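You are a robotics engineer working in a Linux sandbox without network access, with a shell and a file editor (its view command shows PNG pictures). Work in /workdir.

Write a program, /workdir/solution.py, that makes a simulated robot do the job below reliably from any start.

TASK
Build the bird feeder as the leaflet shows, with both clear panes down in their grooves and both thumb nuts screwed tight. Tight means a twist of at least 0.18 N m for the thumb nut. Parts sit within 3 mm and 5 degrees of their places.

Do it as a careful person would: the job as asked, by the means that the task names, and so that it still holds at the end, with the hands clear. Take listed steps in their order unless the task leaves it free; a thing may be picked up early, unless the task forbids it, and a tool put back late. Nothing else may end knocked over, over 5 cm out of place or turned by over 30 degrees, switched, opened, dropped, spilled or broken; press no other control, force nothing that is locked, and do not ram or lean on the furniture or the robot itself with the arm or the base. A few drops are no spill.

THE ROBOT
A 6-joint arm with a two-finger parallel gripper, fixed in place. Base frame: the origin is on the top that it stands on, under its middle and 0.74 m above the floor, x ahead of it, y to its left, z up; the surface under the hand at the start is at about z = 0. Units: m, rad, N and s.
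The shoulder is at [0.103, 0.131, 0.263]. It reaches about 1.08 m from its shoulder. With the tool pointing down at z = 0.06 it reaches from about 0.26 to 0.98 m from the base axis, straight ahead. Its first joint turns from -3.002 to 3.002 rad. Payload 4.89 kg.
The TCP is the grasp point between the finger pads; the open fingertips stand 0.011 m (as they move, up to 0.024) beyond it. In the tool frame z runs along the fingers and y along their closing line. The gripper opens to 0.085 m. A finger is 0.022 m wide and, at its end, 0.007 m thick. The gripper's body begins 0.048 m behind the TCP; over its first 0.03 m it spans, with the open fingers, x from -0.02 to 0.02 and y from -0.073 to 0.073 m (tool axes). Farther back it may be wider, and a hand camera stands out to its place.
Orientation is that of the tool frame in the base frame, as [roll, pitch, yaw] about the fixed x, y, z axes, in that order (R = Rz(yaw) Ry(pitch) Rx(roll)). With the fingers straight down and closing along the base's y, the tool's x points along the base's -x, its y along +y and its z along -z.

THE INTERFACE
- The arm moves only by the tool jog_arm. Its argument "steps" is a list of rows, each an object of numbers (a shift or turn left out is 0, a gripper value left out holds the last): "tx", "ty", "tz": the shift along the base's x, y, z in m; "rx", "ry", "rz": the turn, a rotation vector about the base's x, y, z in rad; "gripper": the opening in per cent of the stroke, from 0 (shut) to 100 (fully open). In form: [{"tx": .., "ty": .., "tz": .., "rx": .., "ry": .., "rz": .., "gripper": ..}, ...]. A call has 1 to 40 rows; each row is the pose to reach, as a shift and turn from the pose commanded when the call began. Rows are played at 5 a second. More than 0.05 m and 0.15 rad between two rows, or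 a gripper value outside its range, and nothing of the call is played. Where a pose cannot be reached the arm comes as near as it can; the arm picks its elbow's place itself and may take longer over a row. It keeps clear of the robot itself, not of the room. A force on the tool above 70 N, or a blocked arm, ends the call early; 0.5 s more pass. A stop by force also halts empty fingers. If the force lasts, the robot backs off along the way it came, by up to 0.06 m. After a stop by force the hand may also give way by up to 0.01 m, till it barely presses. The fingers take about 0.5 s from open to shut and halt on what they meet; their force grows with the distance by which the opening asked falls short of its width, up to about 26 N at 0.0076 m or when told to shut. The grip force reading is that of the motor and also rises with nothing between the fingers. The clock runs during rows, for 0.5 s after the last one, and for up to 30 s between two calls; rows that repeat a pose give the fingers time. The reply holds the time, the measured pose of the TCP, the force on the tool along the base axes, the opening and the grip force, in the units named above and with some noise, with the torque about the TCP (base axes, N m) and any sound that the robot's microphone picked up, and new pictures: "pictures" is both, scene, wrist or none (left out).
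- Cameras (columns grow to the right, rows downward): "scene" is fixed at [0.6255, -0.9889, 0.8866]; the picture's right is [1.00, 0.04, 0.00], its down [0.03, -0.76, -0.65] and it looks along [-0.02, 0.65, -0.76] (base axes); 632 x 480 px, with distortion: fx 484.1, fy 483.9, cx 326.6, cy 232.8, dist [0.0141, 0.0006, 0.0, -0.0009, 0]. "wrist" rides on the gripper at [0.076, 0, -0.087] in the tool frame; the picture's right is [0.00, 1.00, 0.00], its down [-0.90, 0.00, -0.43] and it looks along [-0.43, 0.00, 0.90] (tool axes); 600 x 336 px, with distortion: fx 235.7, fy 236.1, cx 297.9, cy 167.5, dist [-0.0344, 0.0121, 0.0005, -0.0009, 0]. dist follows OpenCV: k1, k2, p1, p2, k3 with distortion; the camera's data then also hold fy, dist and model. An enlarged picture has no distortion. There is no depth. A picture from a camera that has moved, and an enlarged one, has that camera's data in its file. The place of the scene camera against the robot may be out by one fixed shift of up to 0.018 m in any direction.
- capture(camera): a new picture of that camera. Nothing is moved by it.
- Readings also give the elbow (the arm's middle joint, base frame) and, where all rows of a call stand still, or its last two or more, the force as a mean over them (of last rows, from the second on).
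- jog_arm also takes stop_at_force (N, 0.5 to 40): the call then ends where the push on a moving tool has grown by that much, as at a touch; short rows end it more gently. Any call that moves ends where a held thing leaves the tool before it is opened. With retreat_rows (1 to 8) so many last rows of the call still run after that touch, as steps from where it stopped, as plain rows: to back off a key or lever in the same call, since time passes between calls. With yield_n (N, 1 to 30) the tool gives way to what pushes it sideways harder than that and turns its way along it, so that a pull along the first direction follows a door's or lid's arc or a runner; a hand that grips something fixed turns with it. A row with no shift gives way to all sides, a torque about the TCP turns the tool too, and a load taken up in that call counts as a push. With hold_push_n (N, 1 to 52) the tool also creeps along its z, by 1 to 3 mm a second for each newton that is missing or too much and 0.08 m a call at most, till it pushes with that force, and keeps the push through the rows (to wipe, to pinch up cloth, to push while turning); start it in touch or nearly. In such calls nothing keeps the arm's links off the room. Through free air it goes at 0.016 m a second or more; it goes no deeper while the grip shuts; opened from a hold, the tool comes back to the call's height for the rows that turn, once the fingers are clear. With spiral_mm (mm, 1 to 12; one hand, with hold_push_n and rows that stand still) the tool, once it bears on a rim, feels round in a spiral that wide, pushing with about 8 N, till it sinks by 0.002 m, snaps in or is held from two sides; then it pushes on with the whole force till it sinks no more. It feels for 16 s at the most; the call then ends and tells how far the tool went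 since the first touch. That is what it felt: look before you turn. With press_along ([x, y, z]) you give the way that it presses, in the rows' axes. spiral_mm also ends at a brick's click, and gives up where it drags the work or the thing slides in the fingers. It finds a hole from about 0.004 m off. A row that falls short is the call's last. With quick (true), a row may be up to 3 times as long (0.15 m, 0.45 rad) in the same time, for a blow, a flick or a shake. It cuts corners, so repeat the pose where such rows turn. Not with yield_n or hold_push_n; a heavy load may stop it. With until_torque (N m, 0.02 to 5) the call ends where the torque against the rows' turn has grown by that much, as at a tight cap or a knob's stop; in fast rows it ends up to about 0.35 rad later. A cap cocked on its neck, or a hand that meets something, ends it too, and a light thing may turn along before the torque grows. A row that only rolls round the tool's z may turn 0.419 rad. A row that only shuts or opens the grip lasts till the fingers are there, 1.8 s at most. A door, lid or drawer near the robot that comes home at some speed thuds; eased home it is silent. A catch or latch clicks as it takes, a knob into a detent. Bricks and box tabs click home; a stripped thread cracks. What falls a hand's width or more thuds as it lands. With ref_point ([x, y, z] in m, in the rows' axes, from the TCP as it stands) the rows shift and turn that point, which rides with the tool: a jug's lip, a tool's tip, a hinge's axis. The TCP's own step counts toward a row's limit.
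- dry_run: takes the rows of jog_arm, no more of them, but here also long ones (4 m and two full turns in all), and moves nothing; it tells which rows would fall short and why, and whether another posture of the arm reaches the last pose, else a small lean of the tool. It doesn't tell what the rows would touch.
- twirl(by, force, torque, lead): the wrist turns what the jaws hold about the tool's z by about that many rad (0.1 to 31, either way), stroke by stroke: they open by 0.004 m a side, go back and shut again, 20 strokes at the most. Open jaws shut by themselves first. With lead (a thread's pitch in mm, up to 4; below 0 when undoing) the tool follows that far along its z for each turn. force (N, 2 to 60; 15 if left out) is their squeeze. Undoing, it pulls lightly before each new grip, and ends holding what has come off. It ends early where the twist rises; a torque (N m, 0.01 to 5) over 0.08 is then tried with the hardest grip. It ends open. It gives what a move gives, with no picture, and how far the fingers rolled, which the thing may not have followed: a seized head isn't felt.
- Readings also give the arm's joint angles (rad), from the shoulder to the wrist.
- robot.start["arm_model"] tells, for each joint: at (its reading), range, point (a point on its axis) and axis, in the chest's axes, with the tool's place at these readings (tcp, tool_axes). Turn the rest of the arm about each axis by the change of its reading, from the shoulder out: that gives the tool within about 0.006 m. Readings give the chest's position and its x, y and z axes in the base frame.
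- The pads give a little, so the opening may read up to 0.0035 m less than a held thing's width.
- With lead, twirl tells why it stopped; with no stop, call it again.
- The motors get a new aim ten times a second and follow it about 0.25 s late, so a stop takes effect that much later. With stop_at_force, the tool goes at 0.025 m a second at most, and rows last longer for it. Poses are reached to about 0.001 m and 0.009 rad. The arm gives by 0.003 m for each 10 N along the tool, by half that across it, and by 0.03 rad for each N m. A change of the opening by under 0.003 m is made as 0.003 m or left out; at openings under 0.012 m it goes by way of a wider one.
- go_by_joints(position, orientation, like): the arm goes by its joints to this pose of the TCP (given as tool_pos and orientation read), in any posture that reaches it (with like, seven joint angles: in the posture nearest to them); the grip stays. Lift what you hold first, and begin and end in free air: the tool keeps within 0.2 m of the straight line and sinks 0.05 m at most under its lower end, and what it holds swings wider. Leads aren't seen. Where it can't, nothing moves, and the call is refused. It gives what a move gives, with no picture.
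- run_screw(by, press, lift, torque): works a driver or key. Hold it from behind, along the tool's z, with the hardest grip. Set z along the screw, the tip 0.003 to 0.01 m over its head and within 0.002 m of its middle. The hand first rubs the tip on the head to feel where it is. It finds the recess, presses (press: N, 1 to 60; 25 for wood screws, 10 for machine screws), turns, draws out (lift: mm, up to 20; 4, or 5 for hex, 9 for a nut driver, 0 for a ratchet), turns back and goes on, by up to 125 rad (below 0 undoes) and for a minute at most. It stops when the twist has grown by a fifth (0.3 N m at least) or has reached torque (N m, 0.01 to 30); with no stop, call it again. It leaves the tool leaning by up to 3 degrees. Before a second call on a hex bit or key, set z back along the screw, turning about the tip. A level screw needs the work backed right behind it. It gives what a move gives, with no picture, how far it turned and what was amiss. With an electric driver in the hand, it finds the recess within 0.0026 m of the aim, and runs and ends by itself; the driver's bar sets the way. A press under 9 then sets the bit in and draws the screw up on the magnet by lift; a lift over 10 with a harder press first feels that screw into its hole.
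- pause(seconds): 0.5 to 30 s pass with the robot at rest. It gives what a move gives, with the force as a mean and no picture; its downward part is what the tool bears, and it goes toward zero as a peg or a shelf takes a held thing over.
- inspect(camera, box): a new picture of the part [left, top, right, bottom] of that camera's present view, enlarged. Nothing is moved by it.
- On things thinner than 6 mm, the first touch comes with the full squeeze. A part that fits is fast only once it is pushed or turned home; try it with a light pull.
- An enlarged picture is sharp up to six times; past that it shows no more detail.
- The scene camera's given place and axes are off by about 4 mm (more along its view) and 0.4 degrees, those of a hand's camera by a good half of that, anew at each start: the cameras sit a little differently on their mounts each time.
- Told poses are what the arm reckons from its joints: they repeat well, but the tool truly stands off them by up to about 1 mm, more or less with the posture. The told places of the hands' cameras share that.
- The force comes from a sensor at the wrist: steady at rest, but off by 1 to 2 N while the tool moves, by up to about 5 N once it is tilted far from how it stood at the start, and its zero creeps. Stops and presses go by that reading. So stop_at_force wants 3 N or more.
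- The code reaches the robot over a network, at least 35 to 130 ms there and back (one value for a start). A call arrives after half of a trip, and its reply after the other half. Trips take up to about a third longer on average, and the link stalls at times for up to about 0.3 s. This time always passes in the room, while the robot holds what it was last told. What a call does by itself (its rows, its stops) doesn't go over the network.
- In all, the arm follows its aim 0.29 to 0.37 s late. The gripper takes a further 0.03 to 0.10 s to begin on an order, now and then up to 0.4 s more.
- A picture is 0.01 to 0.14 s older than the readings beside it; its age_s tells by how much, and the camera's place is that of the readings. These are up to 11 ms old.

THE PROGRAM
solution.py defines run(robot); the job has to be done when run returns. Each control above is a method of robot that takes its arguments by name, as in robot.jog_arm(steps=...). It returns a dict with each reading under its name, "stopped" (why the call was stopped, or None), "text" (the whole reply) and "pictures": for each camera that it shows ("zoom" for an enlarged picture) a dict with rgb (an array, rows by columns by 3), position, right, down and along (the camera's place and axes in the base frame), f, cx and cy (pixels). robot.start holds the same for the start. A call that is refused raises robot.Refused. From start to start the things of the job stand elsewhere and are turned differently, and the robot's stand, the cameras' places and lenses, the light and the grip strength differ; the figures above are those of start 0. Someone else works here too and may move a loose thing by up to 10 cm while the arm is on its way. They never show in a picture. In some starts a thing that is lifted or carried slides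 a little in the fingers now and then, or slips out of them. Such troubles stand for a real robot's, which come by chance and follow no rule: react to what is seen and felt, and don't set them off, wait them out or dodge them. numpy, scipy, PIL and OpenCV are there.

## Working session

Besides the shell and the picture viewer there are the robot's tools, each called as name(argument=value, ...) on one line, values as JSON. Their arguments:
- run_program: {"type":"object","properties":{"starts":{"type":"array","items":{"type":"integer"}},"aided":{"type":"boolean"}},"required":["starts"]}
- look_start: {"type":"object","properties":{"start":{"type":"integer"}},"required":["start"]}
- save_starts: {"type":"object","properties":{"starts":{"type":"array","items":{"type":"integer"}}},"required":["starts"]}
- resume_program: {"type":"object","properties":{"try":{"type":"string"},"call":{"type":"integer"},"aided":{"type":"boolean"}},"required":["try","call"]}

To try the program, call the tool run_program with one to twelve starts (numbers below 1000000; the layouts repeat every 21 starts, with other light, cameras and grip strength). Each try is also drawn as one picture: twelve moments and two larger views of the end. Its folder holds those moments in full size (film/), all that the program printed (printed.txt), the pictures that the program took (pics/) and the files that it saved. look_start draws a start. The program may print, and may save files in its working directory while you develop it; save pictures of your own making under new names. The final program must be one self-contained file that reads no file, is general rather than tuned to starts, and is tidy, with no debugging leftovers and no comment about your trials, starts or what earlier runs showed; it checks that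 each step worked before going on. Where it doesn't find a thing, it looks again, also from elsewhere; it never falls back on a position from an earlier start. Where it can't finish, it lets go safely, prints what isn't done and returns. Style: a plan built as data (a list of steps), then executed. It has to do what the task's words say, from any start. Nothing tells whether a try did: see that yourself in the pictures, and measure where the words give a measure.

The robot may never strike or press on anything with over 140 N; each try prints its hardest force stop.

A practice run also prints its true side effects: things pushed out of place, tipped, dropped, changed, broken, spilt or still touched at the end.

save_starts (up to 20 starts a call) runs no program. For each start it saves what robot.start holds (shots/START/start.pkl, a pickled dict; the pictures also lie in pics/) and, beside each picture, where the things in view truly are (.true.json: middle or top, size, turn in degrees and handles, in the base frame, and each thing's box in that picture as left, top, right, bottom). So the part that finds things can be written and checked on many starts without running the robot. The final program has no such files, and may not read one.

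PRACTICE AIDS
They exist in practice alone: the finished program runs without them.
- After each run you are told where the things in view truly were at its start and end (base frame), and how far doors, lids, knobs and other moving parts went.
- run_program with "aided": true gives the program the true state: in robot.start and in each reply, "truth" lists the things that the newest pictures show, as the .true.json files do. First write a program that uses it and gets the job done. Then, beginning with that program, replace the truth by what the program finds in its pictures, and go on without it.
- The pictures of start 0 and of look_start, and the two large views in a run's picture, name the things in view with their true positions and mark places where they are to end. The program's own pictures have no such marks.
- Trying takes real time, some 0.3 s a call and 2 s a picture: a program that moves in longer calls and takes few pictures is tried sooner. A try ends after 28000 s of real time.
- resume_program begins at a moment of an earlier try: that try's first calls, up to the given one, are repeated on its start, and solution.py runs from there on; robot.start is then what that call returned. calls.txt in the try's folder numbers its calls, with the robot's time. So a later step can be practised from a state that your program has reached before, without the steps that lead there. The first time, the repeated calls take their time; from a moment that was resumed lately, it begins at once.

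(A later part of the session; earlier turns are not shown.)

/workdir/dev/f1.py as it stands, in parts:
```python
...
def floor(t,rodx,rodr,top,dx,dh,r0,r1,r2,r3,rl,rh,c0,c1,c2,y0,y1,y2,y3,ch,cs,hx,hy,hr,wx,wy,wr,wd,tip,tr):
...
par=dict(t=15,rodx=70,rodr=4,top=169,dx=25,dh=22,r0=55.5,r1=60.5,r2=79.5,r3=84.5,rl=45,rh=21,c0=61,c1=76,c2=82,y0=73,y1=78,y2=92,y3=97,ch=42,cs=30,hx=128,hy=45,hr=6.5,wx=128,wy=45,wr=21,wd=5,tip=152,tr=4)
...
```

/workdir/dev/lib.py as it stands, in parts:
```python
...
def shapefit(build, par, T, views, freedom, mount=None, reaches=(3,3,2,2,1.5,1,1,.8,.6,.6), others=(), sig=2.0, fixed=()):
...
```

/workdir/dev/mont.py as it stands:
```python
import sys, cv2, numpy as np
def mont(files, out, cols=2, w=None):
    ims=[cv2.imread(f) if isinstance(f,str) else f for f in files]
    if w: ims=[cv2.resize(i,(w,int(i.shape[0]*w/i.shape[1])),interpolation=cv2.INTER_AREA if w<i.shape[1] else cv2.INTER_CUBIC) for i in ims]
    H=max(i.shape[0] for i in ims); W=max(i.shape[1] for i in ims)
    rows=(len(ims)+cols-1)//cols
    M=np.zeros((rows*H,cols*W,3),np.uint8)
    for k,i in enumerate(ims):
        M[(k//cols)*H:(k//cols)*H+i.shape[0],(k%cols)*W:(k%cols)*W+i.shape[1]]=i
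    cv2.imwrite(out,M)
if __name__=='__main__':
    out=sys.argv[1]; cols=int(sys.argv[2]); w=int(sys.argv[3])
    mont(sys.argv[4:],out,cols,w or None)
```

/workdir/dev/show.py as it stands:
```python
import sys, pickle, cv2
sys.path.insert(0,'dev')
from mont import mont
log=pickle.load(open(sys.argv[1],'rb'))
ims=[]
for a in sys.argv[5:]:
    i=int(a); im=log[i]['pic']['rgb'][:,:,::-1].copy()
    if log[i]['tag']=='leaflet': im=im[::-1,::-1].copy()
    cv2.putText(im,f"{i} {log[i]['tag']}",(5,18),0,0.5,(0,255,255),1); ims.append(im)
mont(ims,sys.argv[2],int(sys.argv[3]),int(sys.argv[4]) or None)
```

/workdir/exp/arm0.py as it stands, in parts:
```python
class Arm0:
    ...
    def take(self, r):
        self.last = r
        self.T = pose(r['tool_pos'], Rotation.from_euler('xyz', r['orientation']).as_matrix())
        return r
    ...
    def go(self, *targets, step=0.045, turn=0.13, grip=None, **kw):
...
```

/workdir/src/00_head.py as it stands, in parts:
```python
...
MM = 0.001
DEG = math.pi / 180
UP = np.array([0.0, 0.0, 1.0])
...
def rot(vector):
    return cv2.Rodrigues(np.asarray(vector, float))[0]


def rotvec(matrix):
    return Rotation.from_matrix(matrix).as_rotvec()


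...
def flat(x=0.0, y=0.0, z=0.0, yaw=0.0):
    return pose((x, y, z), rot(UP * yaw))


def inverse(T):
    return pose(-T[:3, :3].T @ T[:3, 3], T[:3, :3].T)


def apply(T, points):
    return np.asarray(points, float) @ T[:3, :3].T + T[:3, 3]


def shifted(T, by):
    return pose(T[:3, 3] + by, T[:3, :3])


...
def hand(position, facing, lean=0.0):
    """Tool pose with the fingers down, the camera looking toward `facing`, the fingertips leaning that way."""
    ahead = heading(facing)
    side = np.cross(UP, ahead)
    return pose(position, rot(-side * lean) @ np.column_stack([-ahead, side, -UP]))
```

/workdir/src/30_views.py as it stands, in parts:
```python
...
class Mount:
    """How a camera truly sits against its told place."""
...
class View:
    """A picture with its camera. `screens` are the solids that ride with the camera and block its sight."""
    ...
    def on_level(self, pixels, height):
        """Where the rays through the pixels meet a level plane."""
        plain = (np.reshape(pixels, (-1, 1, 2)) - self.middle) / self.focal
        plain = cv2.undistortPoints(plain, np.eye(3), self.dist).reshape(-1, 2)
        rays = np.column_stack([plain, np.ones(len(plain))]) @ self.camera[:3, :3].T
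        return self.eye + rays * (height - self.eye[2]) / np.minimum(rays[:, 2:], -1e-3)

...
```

View /workdir/pics/a.png

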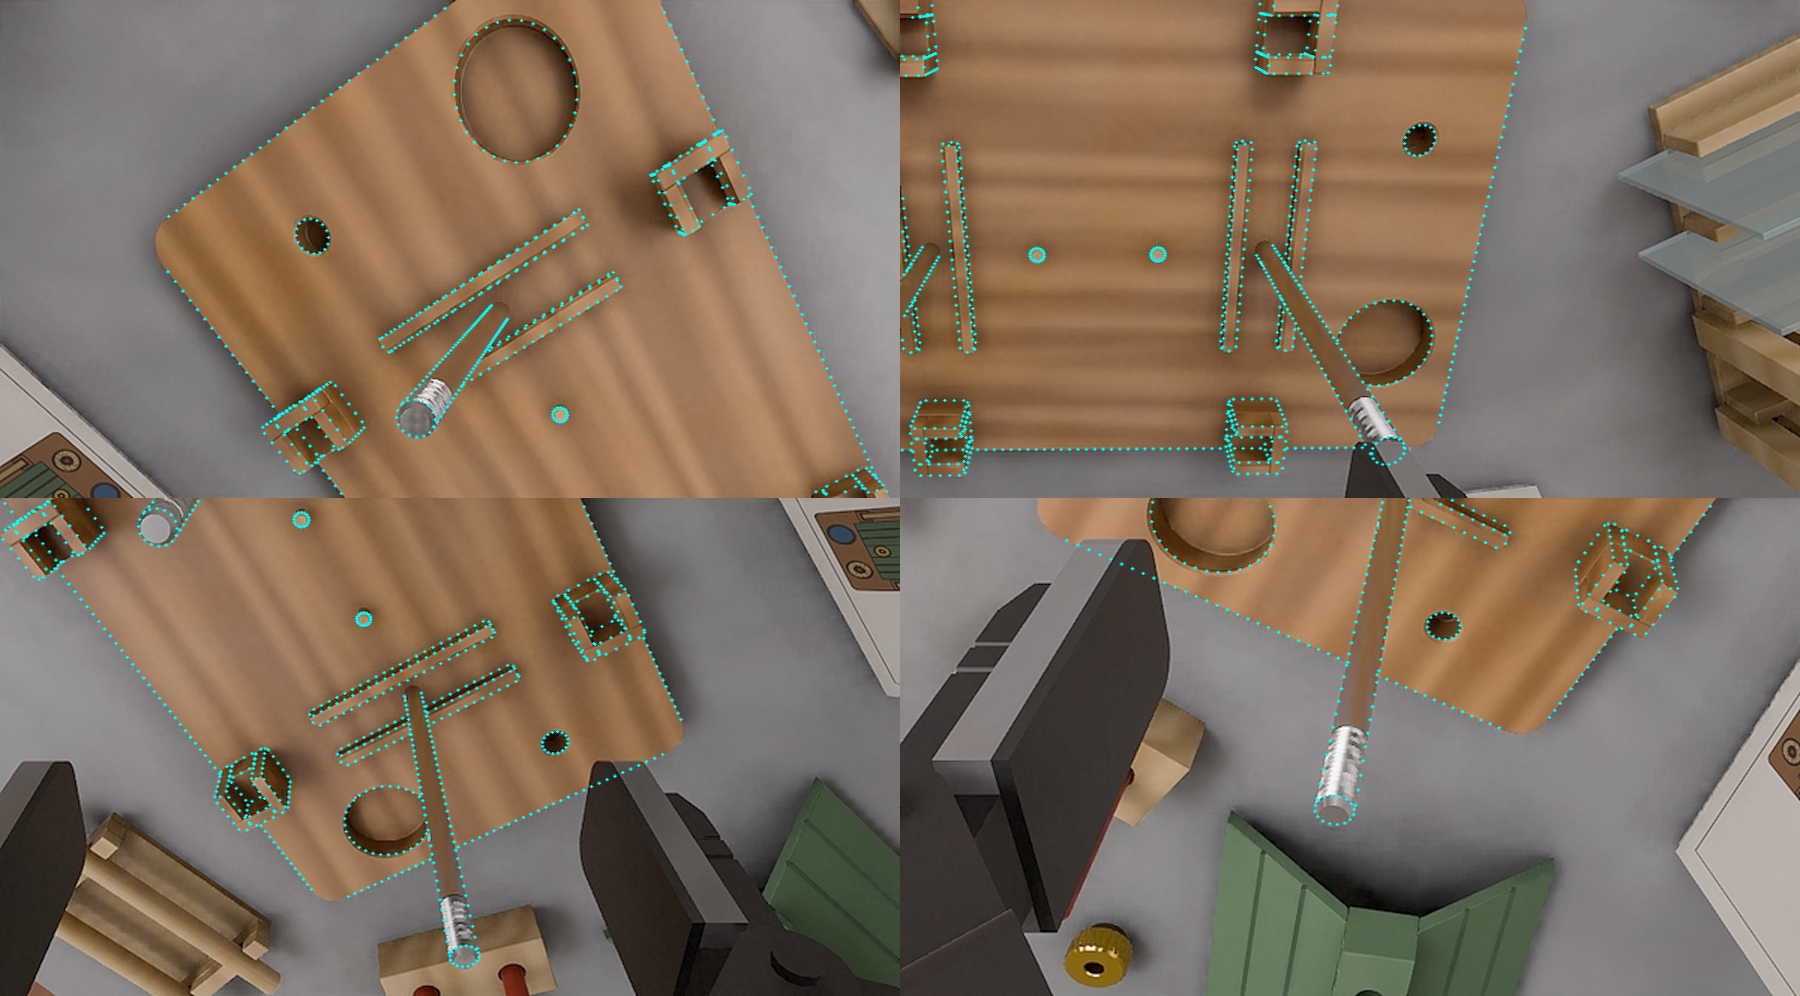

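```bash
cd /workdir && cat > exp/e2.py <<'EOF'

import pickle
def run(robot):
    arm = Arm0(robot)
    log=[]
    F=flat(0.5568,-0.2681,0,-54.06*DEG)
    H=hand((0.74,-0.70,0.10)*np.array([0.9,0.9,1]), -45*DEG)
    H=hand((0.30,0.12,0.10), 20*DEG)
    arm.go(shifted(H,UP*0.2),H)
    def say(tag,r): print(tag, np.round((arm.T[:3,3]-H[:3,3])*1000,1), np.round(rotvec(arm.T[:3,:3]@H[:3,:3].T)*1000,0), r['contact_force'], r['time'])
    for i in range(4): say('zero',arm.take(robot.jog_arm(steps=[{}])))
    for i in range(2): say('pause',arm.take(robot.pause(seconds=0.5)))
    for i in range(5): say('x+.2',arm.take(robot.jog_arm(steps=[{'tx':0.0002}])))
    for i in range(5): say('z-2',arm.take(robot.jog_arm(steps=[{'tz':-0.002}])))
    for i in range(4): say('z+-20',arm.take(robot.jog_arm(steps=[{'tz':0.02*(-1)**i}])))
    for i in range(3): say('z-5 stop',arm.take(robot.jog_arm(steps=[{'tz':-0.005}],stop_at_force=5)))
    for g in (85,70,55,40,25,12,0):
        r=arm.go(arm.T,grip=g*MM)
        log.append(dict(tag='gap%d'%g,gap=r['finger_gap'],T=arm.T.copy(),pic=robot.capture(camera='wrist')['pictures']['wrist']))
        log.append(dict(tag='gap%d'%g,gap=r['finger_gap'],T=arm.T.copy(),pic=robot.inspect(camera='wrist',box=[160,165,440,322])['pictures']['zoom']))
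    for p in ((0.30,0.12,0.03), apply(F,(0,0.05,0.048)), apply(F,(0.07,0,0.2)), apply(F,(-0.128,0.045,0.045))):
        H=hand(p,-20*DEG)
        arm.go(shifted(arm.T,UP*(0.24-arm.T[2,3])),shifted(H,UP*(0.24-p[2])),H)
        r=arm.go(shifted(H,-UP*0.025),step=0.001,stop_at_force=4)
        print(r['text'])
        r=arm.take(robot.pause(seconds=0.5)); print(r['tool_pos'],r['contact_force'])
    S=robot.start['pictures']['scene']
    for fa,g in ((0,85),(90,85),(90,20),(-90,0)):
        H=hand((0.6,-0.55,0.3),fa*DEG)
        H[:3,:3]=rot([-50*DEG,0,0])@H[:3,:3]
        r=arm.go(shifted(arm.T,UP*(0.3-arm.T[2,3])),H,grip=g*MM)
        c=apply(arm.T,(0,0,-0.08))-S['position']; z=c@S['along']; u=S['cx']+S['f']*(c@S['right'])/z; v=S['cy']+S['f']*(c@S['down'])/z
        log.append(dict(tag='hand',gap=r['finger_gap'],T=arm.T.copy(),q=r['joint angles'],pic=robot.inspect(camera='scene',box=[int(u-120),int(v-90),int(u+120),int(v+90)])['pictures']['zoom']))
    pickle.dump(log, open('log.pkl','wb'))
EOF
cat src/00_head.py exp/arm0.py exp/e2.py > solution.py
```

```text
(no output)
```

run_program(starts=[0])

```text
start 0: the program crashed; ended at 1238 s after 1034 calls; force stops 0; side effects: none; picture: runs/005_start0/film.png
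truly, at the start (base frame, m): feeder floor middle [0.557, -0.267, 0.085], turned -54.0 degrees; gable middle [0.384, 0.002, 0.061], turned -115.0 degrees; hopper pane middle [0.347, -0.079, 0.044], turned -25.0 degrees; perch middle [0.462, -0.499, 0.02], turned -38.0 degrees; suet peg middle [0.632, -0.506, 0.045], turned -65.0 degrees; suet roll middle [0.598, -0.653, 0.023], turned 9.0 degrees; water dish middle [0.291, -0.147, 0.017], turned -50.0 degrees; sealing washer middle [0.356, -0.333, 0.005], turned 8.0 degrees; gable middle [0.408, 0.053, 0.061], turned -115.0 degrees; hopper pane middle [0.364, -0.043, 0.044], turned -25.0 degrees; perch middle [0.49, -0.465, 0.02], turned -38.0 degrees; suet peg middle [0.676, -0.485, 0.045], turned -65.0 degrees; suet roll middle [0.664, -0.606, 0.023], turned 123.0 degrees; water dish middle [0.198, -0.281, 0.017], turned 56.0 degrees; sealing washer middle [0.48, -0.596, 0.005], turned -84.0 degrees; seed wedge middle [0.281, -0.256, 0.013], turned -50.0 degrees
truly, at the end (base frame, m): feeder floor middle [0.557, -0.267, 0.085], turned -54.0 degrees; gable middle [0.384, 0.002, 0.061], turned -115.0 degrees; hopper pane middle [0.347, -0.079, 0.044], turned -25.0 degrees; perch middle [0.462, -0.499, 0.02], turned -38.0 degrees; suet peg middle [0.632, -0.506, 0.045], turned -65.0 degrees; suet roll middle [0.598, -0.653, 0.023], turned 9.0 degrees; water dish middle [0.291, -0.147, 0.017], turned -50.0 degrees; sealing washer middle [0.356, -0.333, 0.005], turned 8.0 degrees; gable middle [0.408, 0.053, 0.061], turned -115.0 degrees; hopper pane middle [0.364, -0.043, 0.044], turned -25.0 degrees; perch middle [0.49, -0.465, 0.02], turned -38.0 degrees; suet peg middle [0.676, -0.485, 0.045], turned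 -65.0 degrees; suet roll middle [0.664, -0.606, 0.023], turned 123.0 degrees; water dish middle [0.198, -0.281, 0.017], turned 56.0 degrees; sealing washer middle [0.48, -0.596, 0.005], turned -84.0 degrees; seed wedge middle [0.281, -0.256, 0.013], turned -50.0 degrees
000 rad None [-0.1, 0.0, -0.4] 0.0 19.6
go t=33.2 err [ 0.2  0.  59.6] mm 0.0049 rad None [-0.2, 0.2, 0.2] 0.0 20.1
Traceback (most recent call last):
  File "solution.py", line 149, in run
    r=arm.go(shifted(H,-UP*0.025),step=0.001,stop_at_force=4)
  File "solution.py", line 110, in go
    return self.go(targets[-1], step=step, turn=turn, grip=grip, **kw)
           ~~~~~~~^^^^^^^^^^^^^^^^^^^^^^^^^^^^^^^^^^^^^^^^^^^^^^^^^^^^
  File "solution.py", line 110, in go
    return self.go(targets[-1], step=step, turn=turn, grip=grip, **kw)
           ~~~~~~~^^^^^^^^^^^^^^^^^^^^^^^^^^^^^^^^^^^^^^^^^^^^^^^^^^^^
  File "solution.py", line 110, in go
    return self.go(targets[-1], step=step, turn=turn, grip=grip, **kw)
           ~~~~~~~^^^^^^^^^^^^^^^^^^^^^^^^^^^^^^^^^^^^^^^^^^^^^^^^^^^^
  File "solution.py", line 109, in go
    self.take(self.robot.jog_arm(steps=rows[:40], **kw))
              ~~~~~~~~~~~~~~~~~~^^^^^^^^^^^^^^^^^^^^^^^
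RecursionError: maximum recursion depth exceeded
```

```bash
cd /workdir; head -36 runs/005_start0/printed.txt | cut -c1-130; sed -n 46,56p runs/005_start0/calls.txt; ls runs/005_start0/pics | head -40 | tr '\n' ' '
```

```text
go t=3.1 err [-0.6  0.   1.1] mm 0.0022 rad None [-0.4, 0.1, 0.2] 0.0851 0.1
zero [-0.5 -0.1  1.1] [-1. -2.  1.] [-0.1, 0.0, 0.1] 4.0
zero [-0.5 -0.1  1.1] [-1. -2.  1.] [-0.2, -0.2, 0.3] 4.8
zero [-0.5 -0.1  1.1] [-1. -2.  1.] [-0.4, 0.2, 0.2] 5.6
zero [-0.4 -0.1  1.1] [-1. -2.  1.] [-0.5, 0.1, 0.3] 6.4
pause [-0.4 -0.1  1.1] [-1. -2.  1.] [-0.2, -0.1, 0.3] 7.5
pause [-0.5 -0.1  1.1] [-1. -2.  1.] [-0.4, -0.1, 0.4] 8.5
x+.2 [ 0.3  0.1 -0.1] [-1. -1.  1.] [-0.3, 0.1, 0.3] 9.3
x+.2 [0.4 0.1 0. ] [-1. -2.  1.] [0.3, 0.0, 0.5] 10.1
x+.2 [0.4 0.1 0. ] [-1. -2.  1.] [-0.3, 0.2, 0.1] 10.9
x+.2 [0.4 0.1 0. ] [-1. -2.  1.] [-0.3, 0.4, 0.2] 11.8
x+.2 [0.4 0.1 0. ] [-1. -2.  1.] [-0.1, 0.0, 0.3] 12.6
z-2 [ 0.5  0.  -1.6] [-1. -1.  1.] [-0.4, 0.2, 0.0] 13.4
z-2 [ 0.6  0.1 -3.8] [-1. -2.  1.] [0.4, 0.1, 0.3] 14.2
z-2 [ 0.6  0.  -5.8] [-1. -1.  1.] [0.2, -0.3, 0.3] 15.0
z-2 [ 0.5  0.  -8. ] [-1. -2.  1.] [0.2, 0.5, 0.3] 15.8
z-2 [  0.5   0.1 -10. ] [-1. -1.  1.] [0.1, 0.1, 0.3] 16.6
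z+-20 [ 0.2  0.  10.6] [-1. -2.  1.] [0.1, 0.4, -0.3] 17.4
z+-20 [  0.8   0.1 -10. ] [-1. -1.  1.] [0.0, -0.2, 0.6] 18.2
z+-20 [ 0.3  0.3 10.2] [-1. -2.  1.] [0.4, 0.2, -0.5] 19.0
z+-20 [ 0.6  0.1 -9.2] [-1. -1.  1.] [0.1, 0.1, 0.7] 19.8
z-5 stop [  0.5   0.1 -13.4] [-1. -1.  1.] [0.3, 0.3, 0.1] 20.7
z-5 stop [  0.5   0.1 -13.3] [-1. -2.  1.] [0.1, 0.3, 0.0] 21.5
z-5 stop [  0.5   0.1 -13.3] [-1. -2.  1.] [0.2, 0.2, 0.2] 22.3
go t=23.1 err [0. 0. 0.] mm 0.0000 rad None [0.3, 0.3, 0.2] 0.0851 0.1
go t=24.2 err [ 0.1  0.  -0.2] mm 0.0000 rad None [-0.1, 0.4, -0.1] 0.0701 0.0
go t=25.3 err [ 0.   0.  -0.1] mm 0.0020 rad None [-0.1, 0.2, 0.0] 0.055 0.0
go t=26.4 err [0. 0. 0.] mm 0.0000 rad None [0.0, 0.4, 0.2] 0.04 0.1
go t=27.5 err [-0.1  0.   0. ] mm 0.0000 rad None [0.0, 0.2, -0.2] 0.0253 0.1
go t=28.6 err [ 0.   0.  -0.1] mm 0.0000 rad None [-0.3, 0.3, 0.0] 0.0122 0.0
go t=29.8 err [0. 0. 0.] mm 0.0000 rad None [-0.1, 0.0, -0.4] 0.0 19.6
go t=33.2 err [ 0.2  0.  59.6] mm 0.0049 rad None [-0.2, 0.2, 0.2] 0.0 20.1
Traceback (most recent call last):
46 33.2 s jog_arm
47 34.7 s jog_arm
48 35.9 s jog_arm
49 37.1 s jog_arm
50 38.3 s jog_arm
51 39.5 s jog_arm
52 40.7 s jog_arm
53 42.0 s jog_arm
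54 43.2 s jog_arm
55 44.4 s jog_arm
56 45.6 s jog_arm
000_scene.json 000_scene.png 000_wrist.json 000_wrist.png 030_wrist.json 030_wrist.png 031_zoom.json 031_zoom.png 033_wrist.json 033_wrist.png 034_zoom.json 034_zoom.png 036_wrist.json 036_wrist.png 037_zoom.json 037_zoom.png 039_wrist.json 039_wrist.png 040_zoom.json 040_zoom.png 043_wrist.json 043_wrist.png 044_zoom.json 044_zoom.png 046_wrist.json 046_wrist.png 047_zoom.json 047_zoom.png 049_wrist.json 049_wrist.png 050_zoom.json 050_zoom.png 
```

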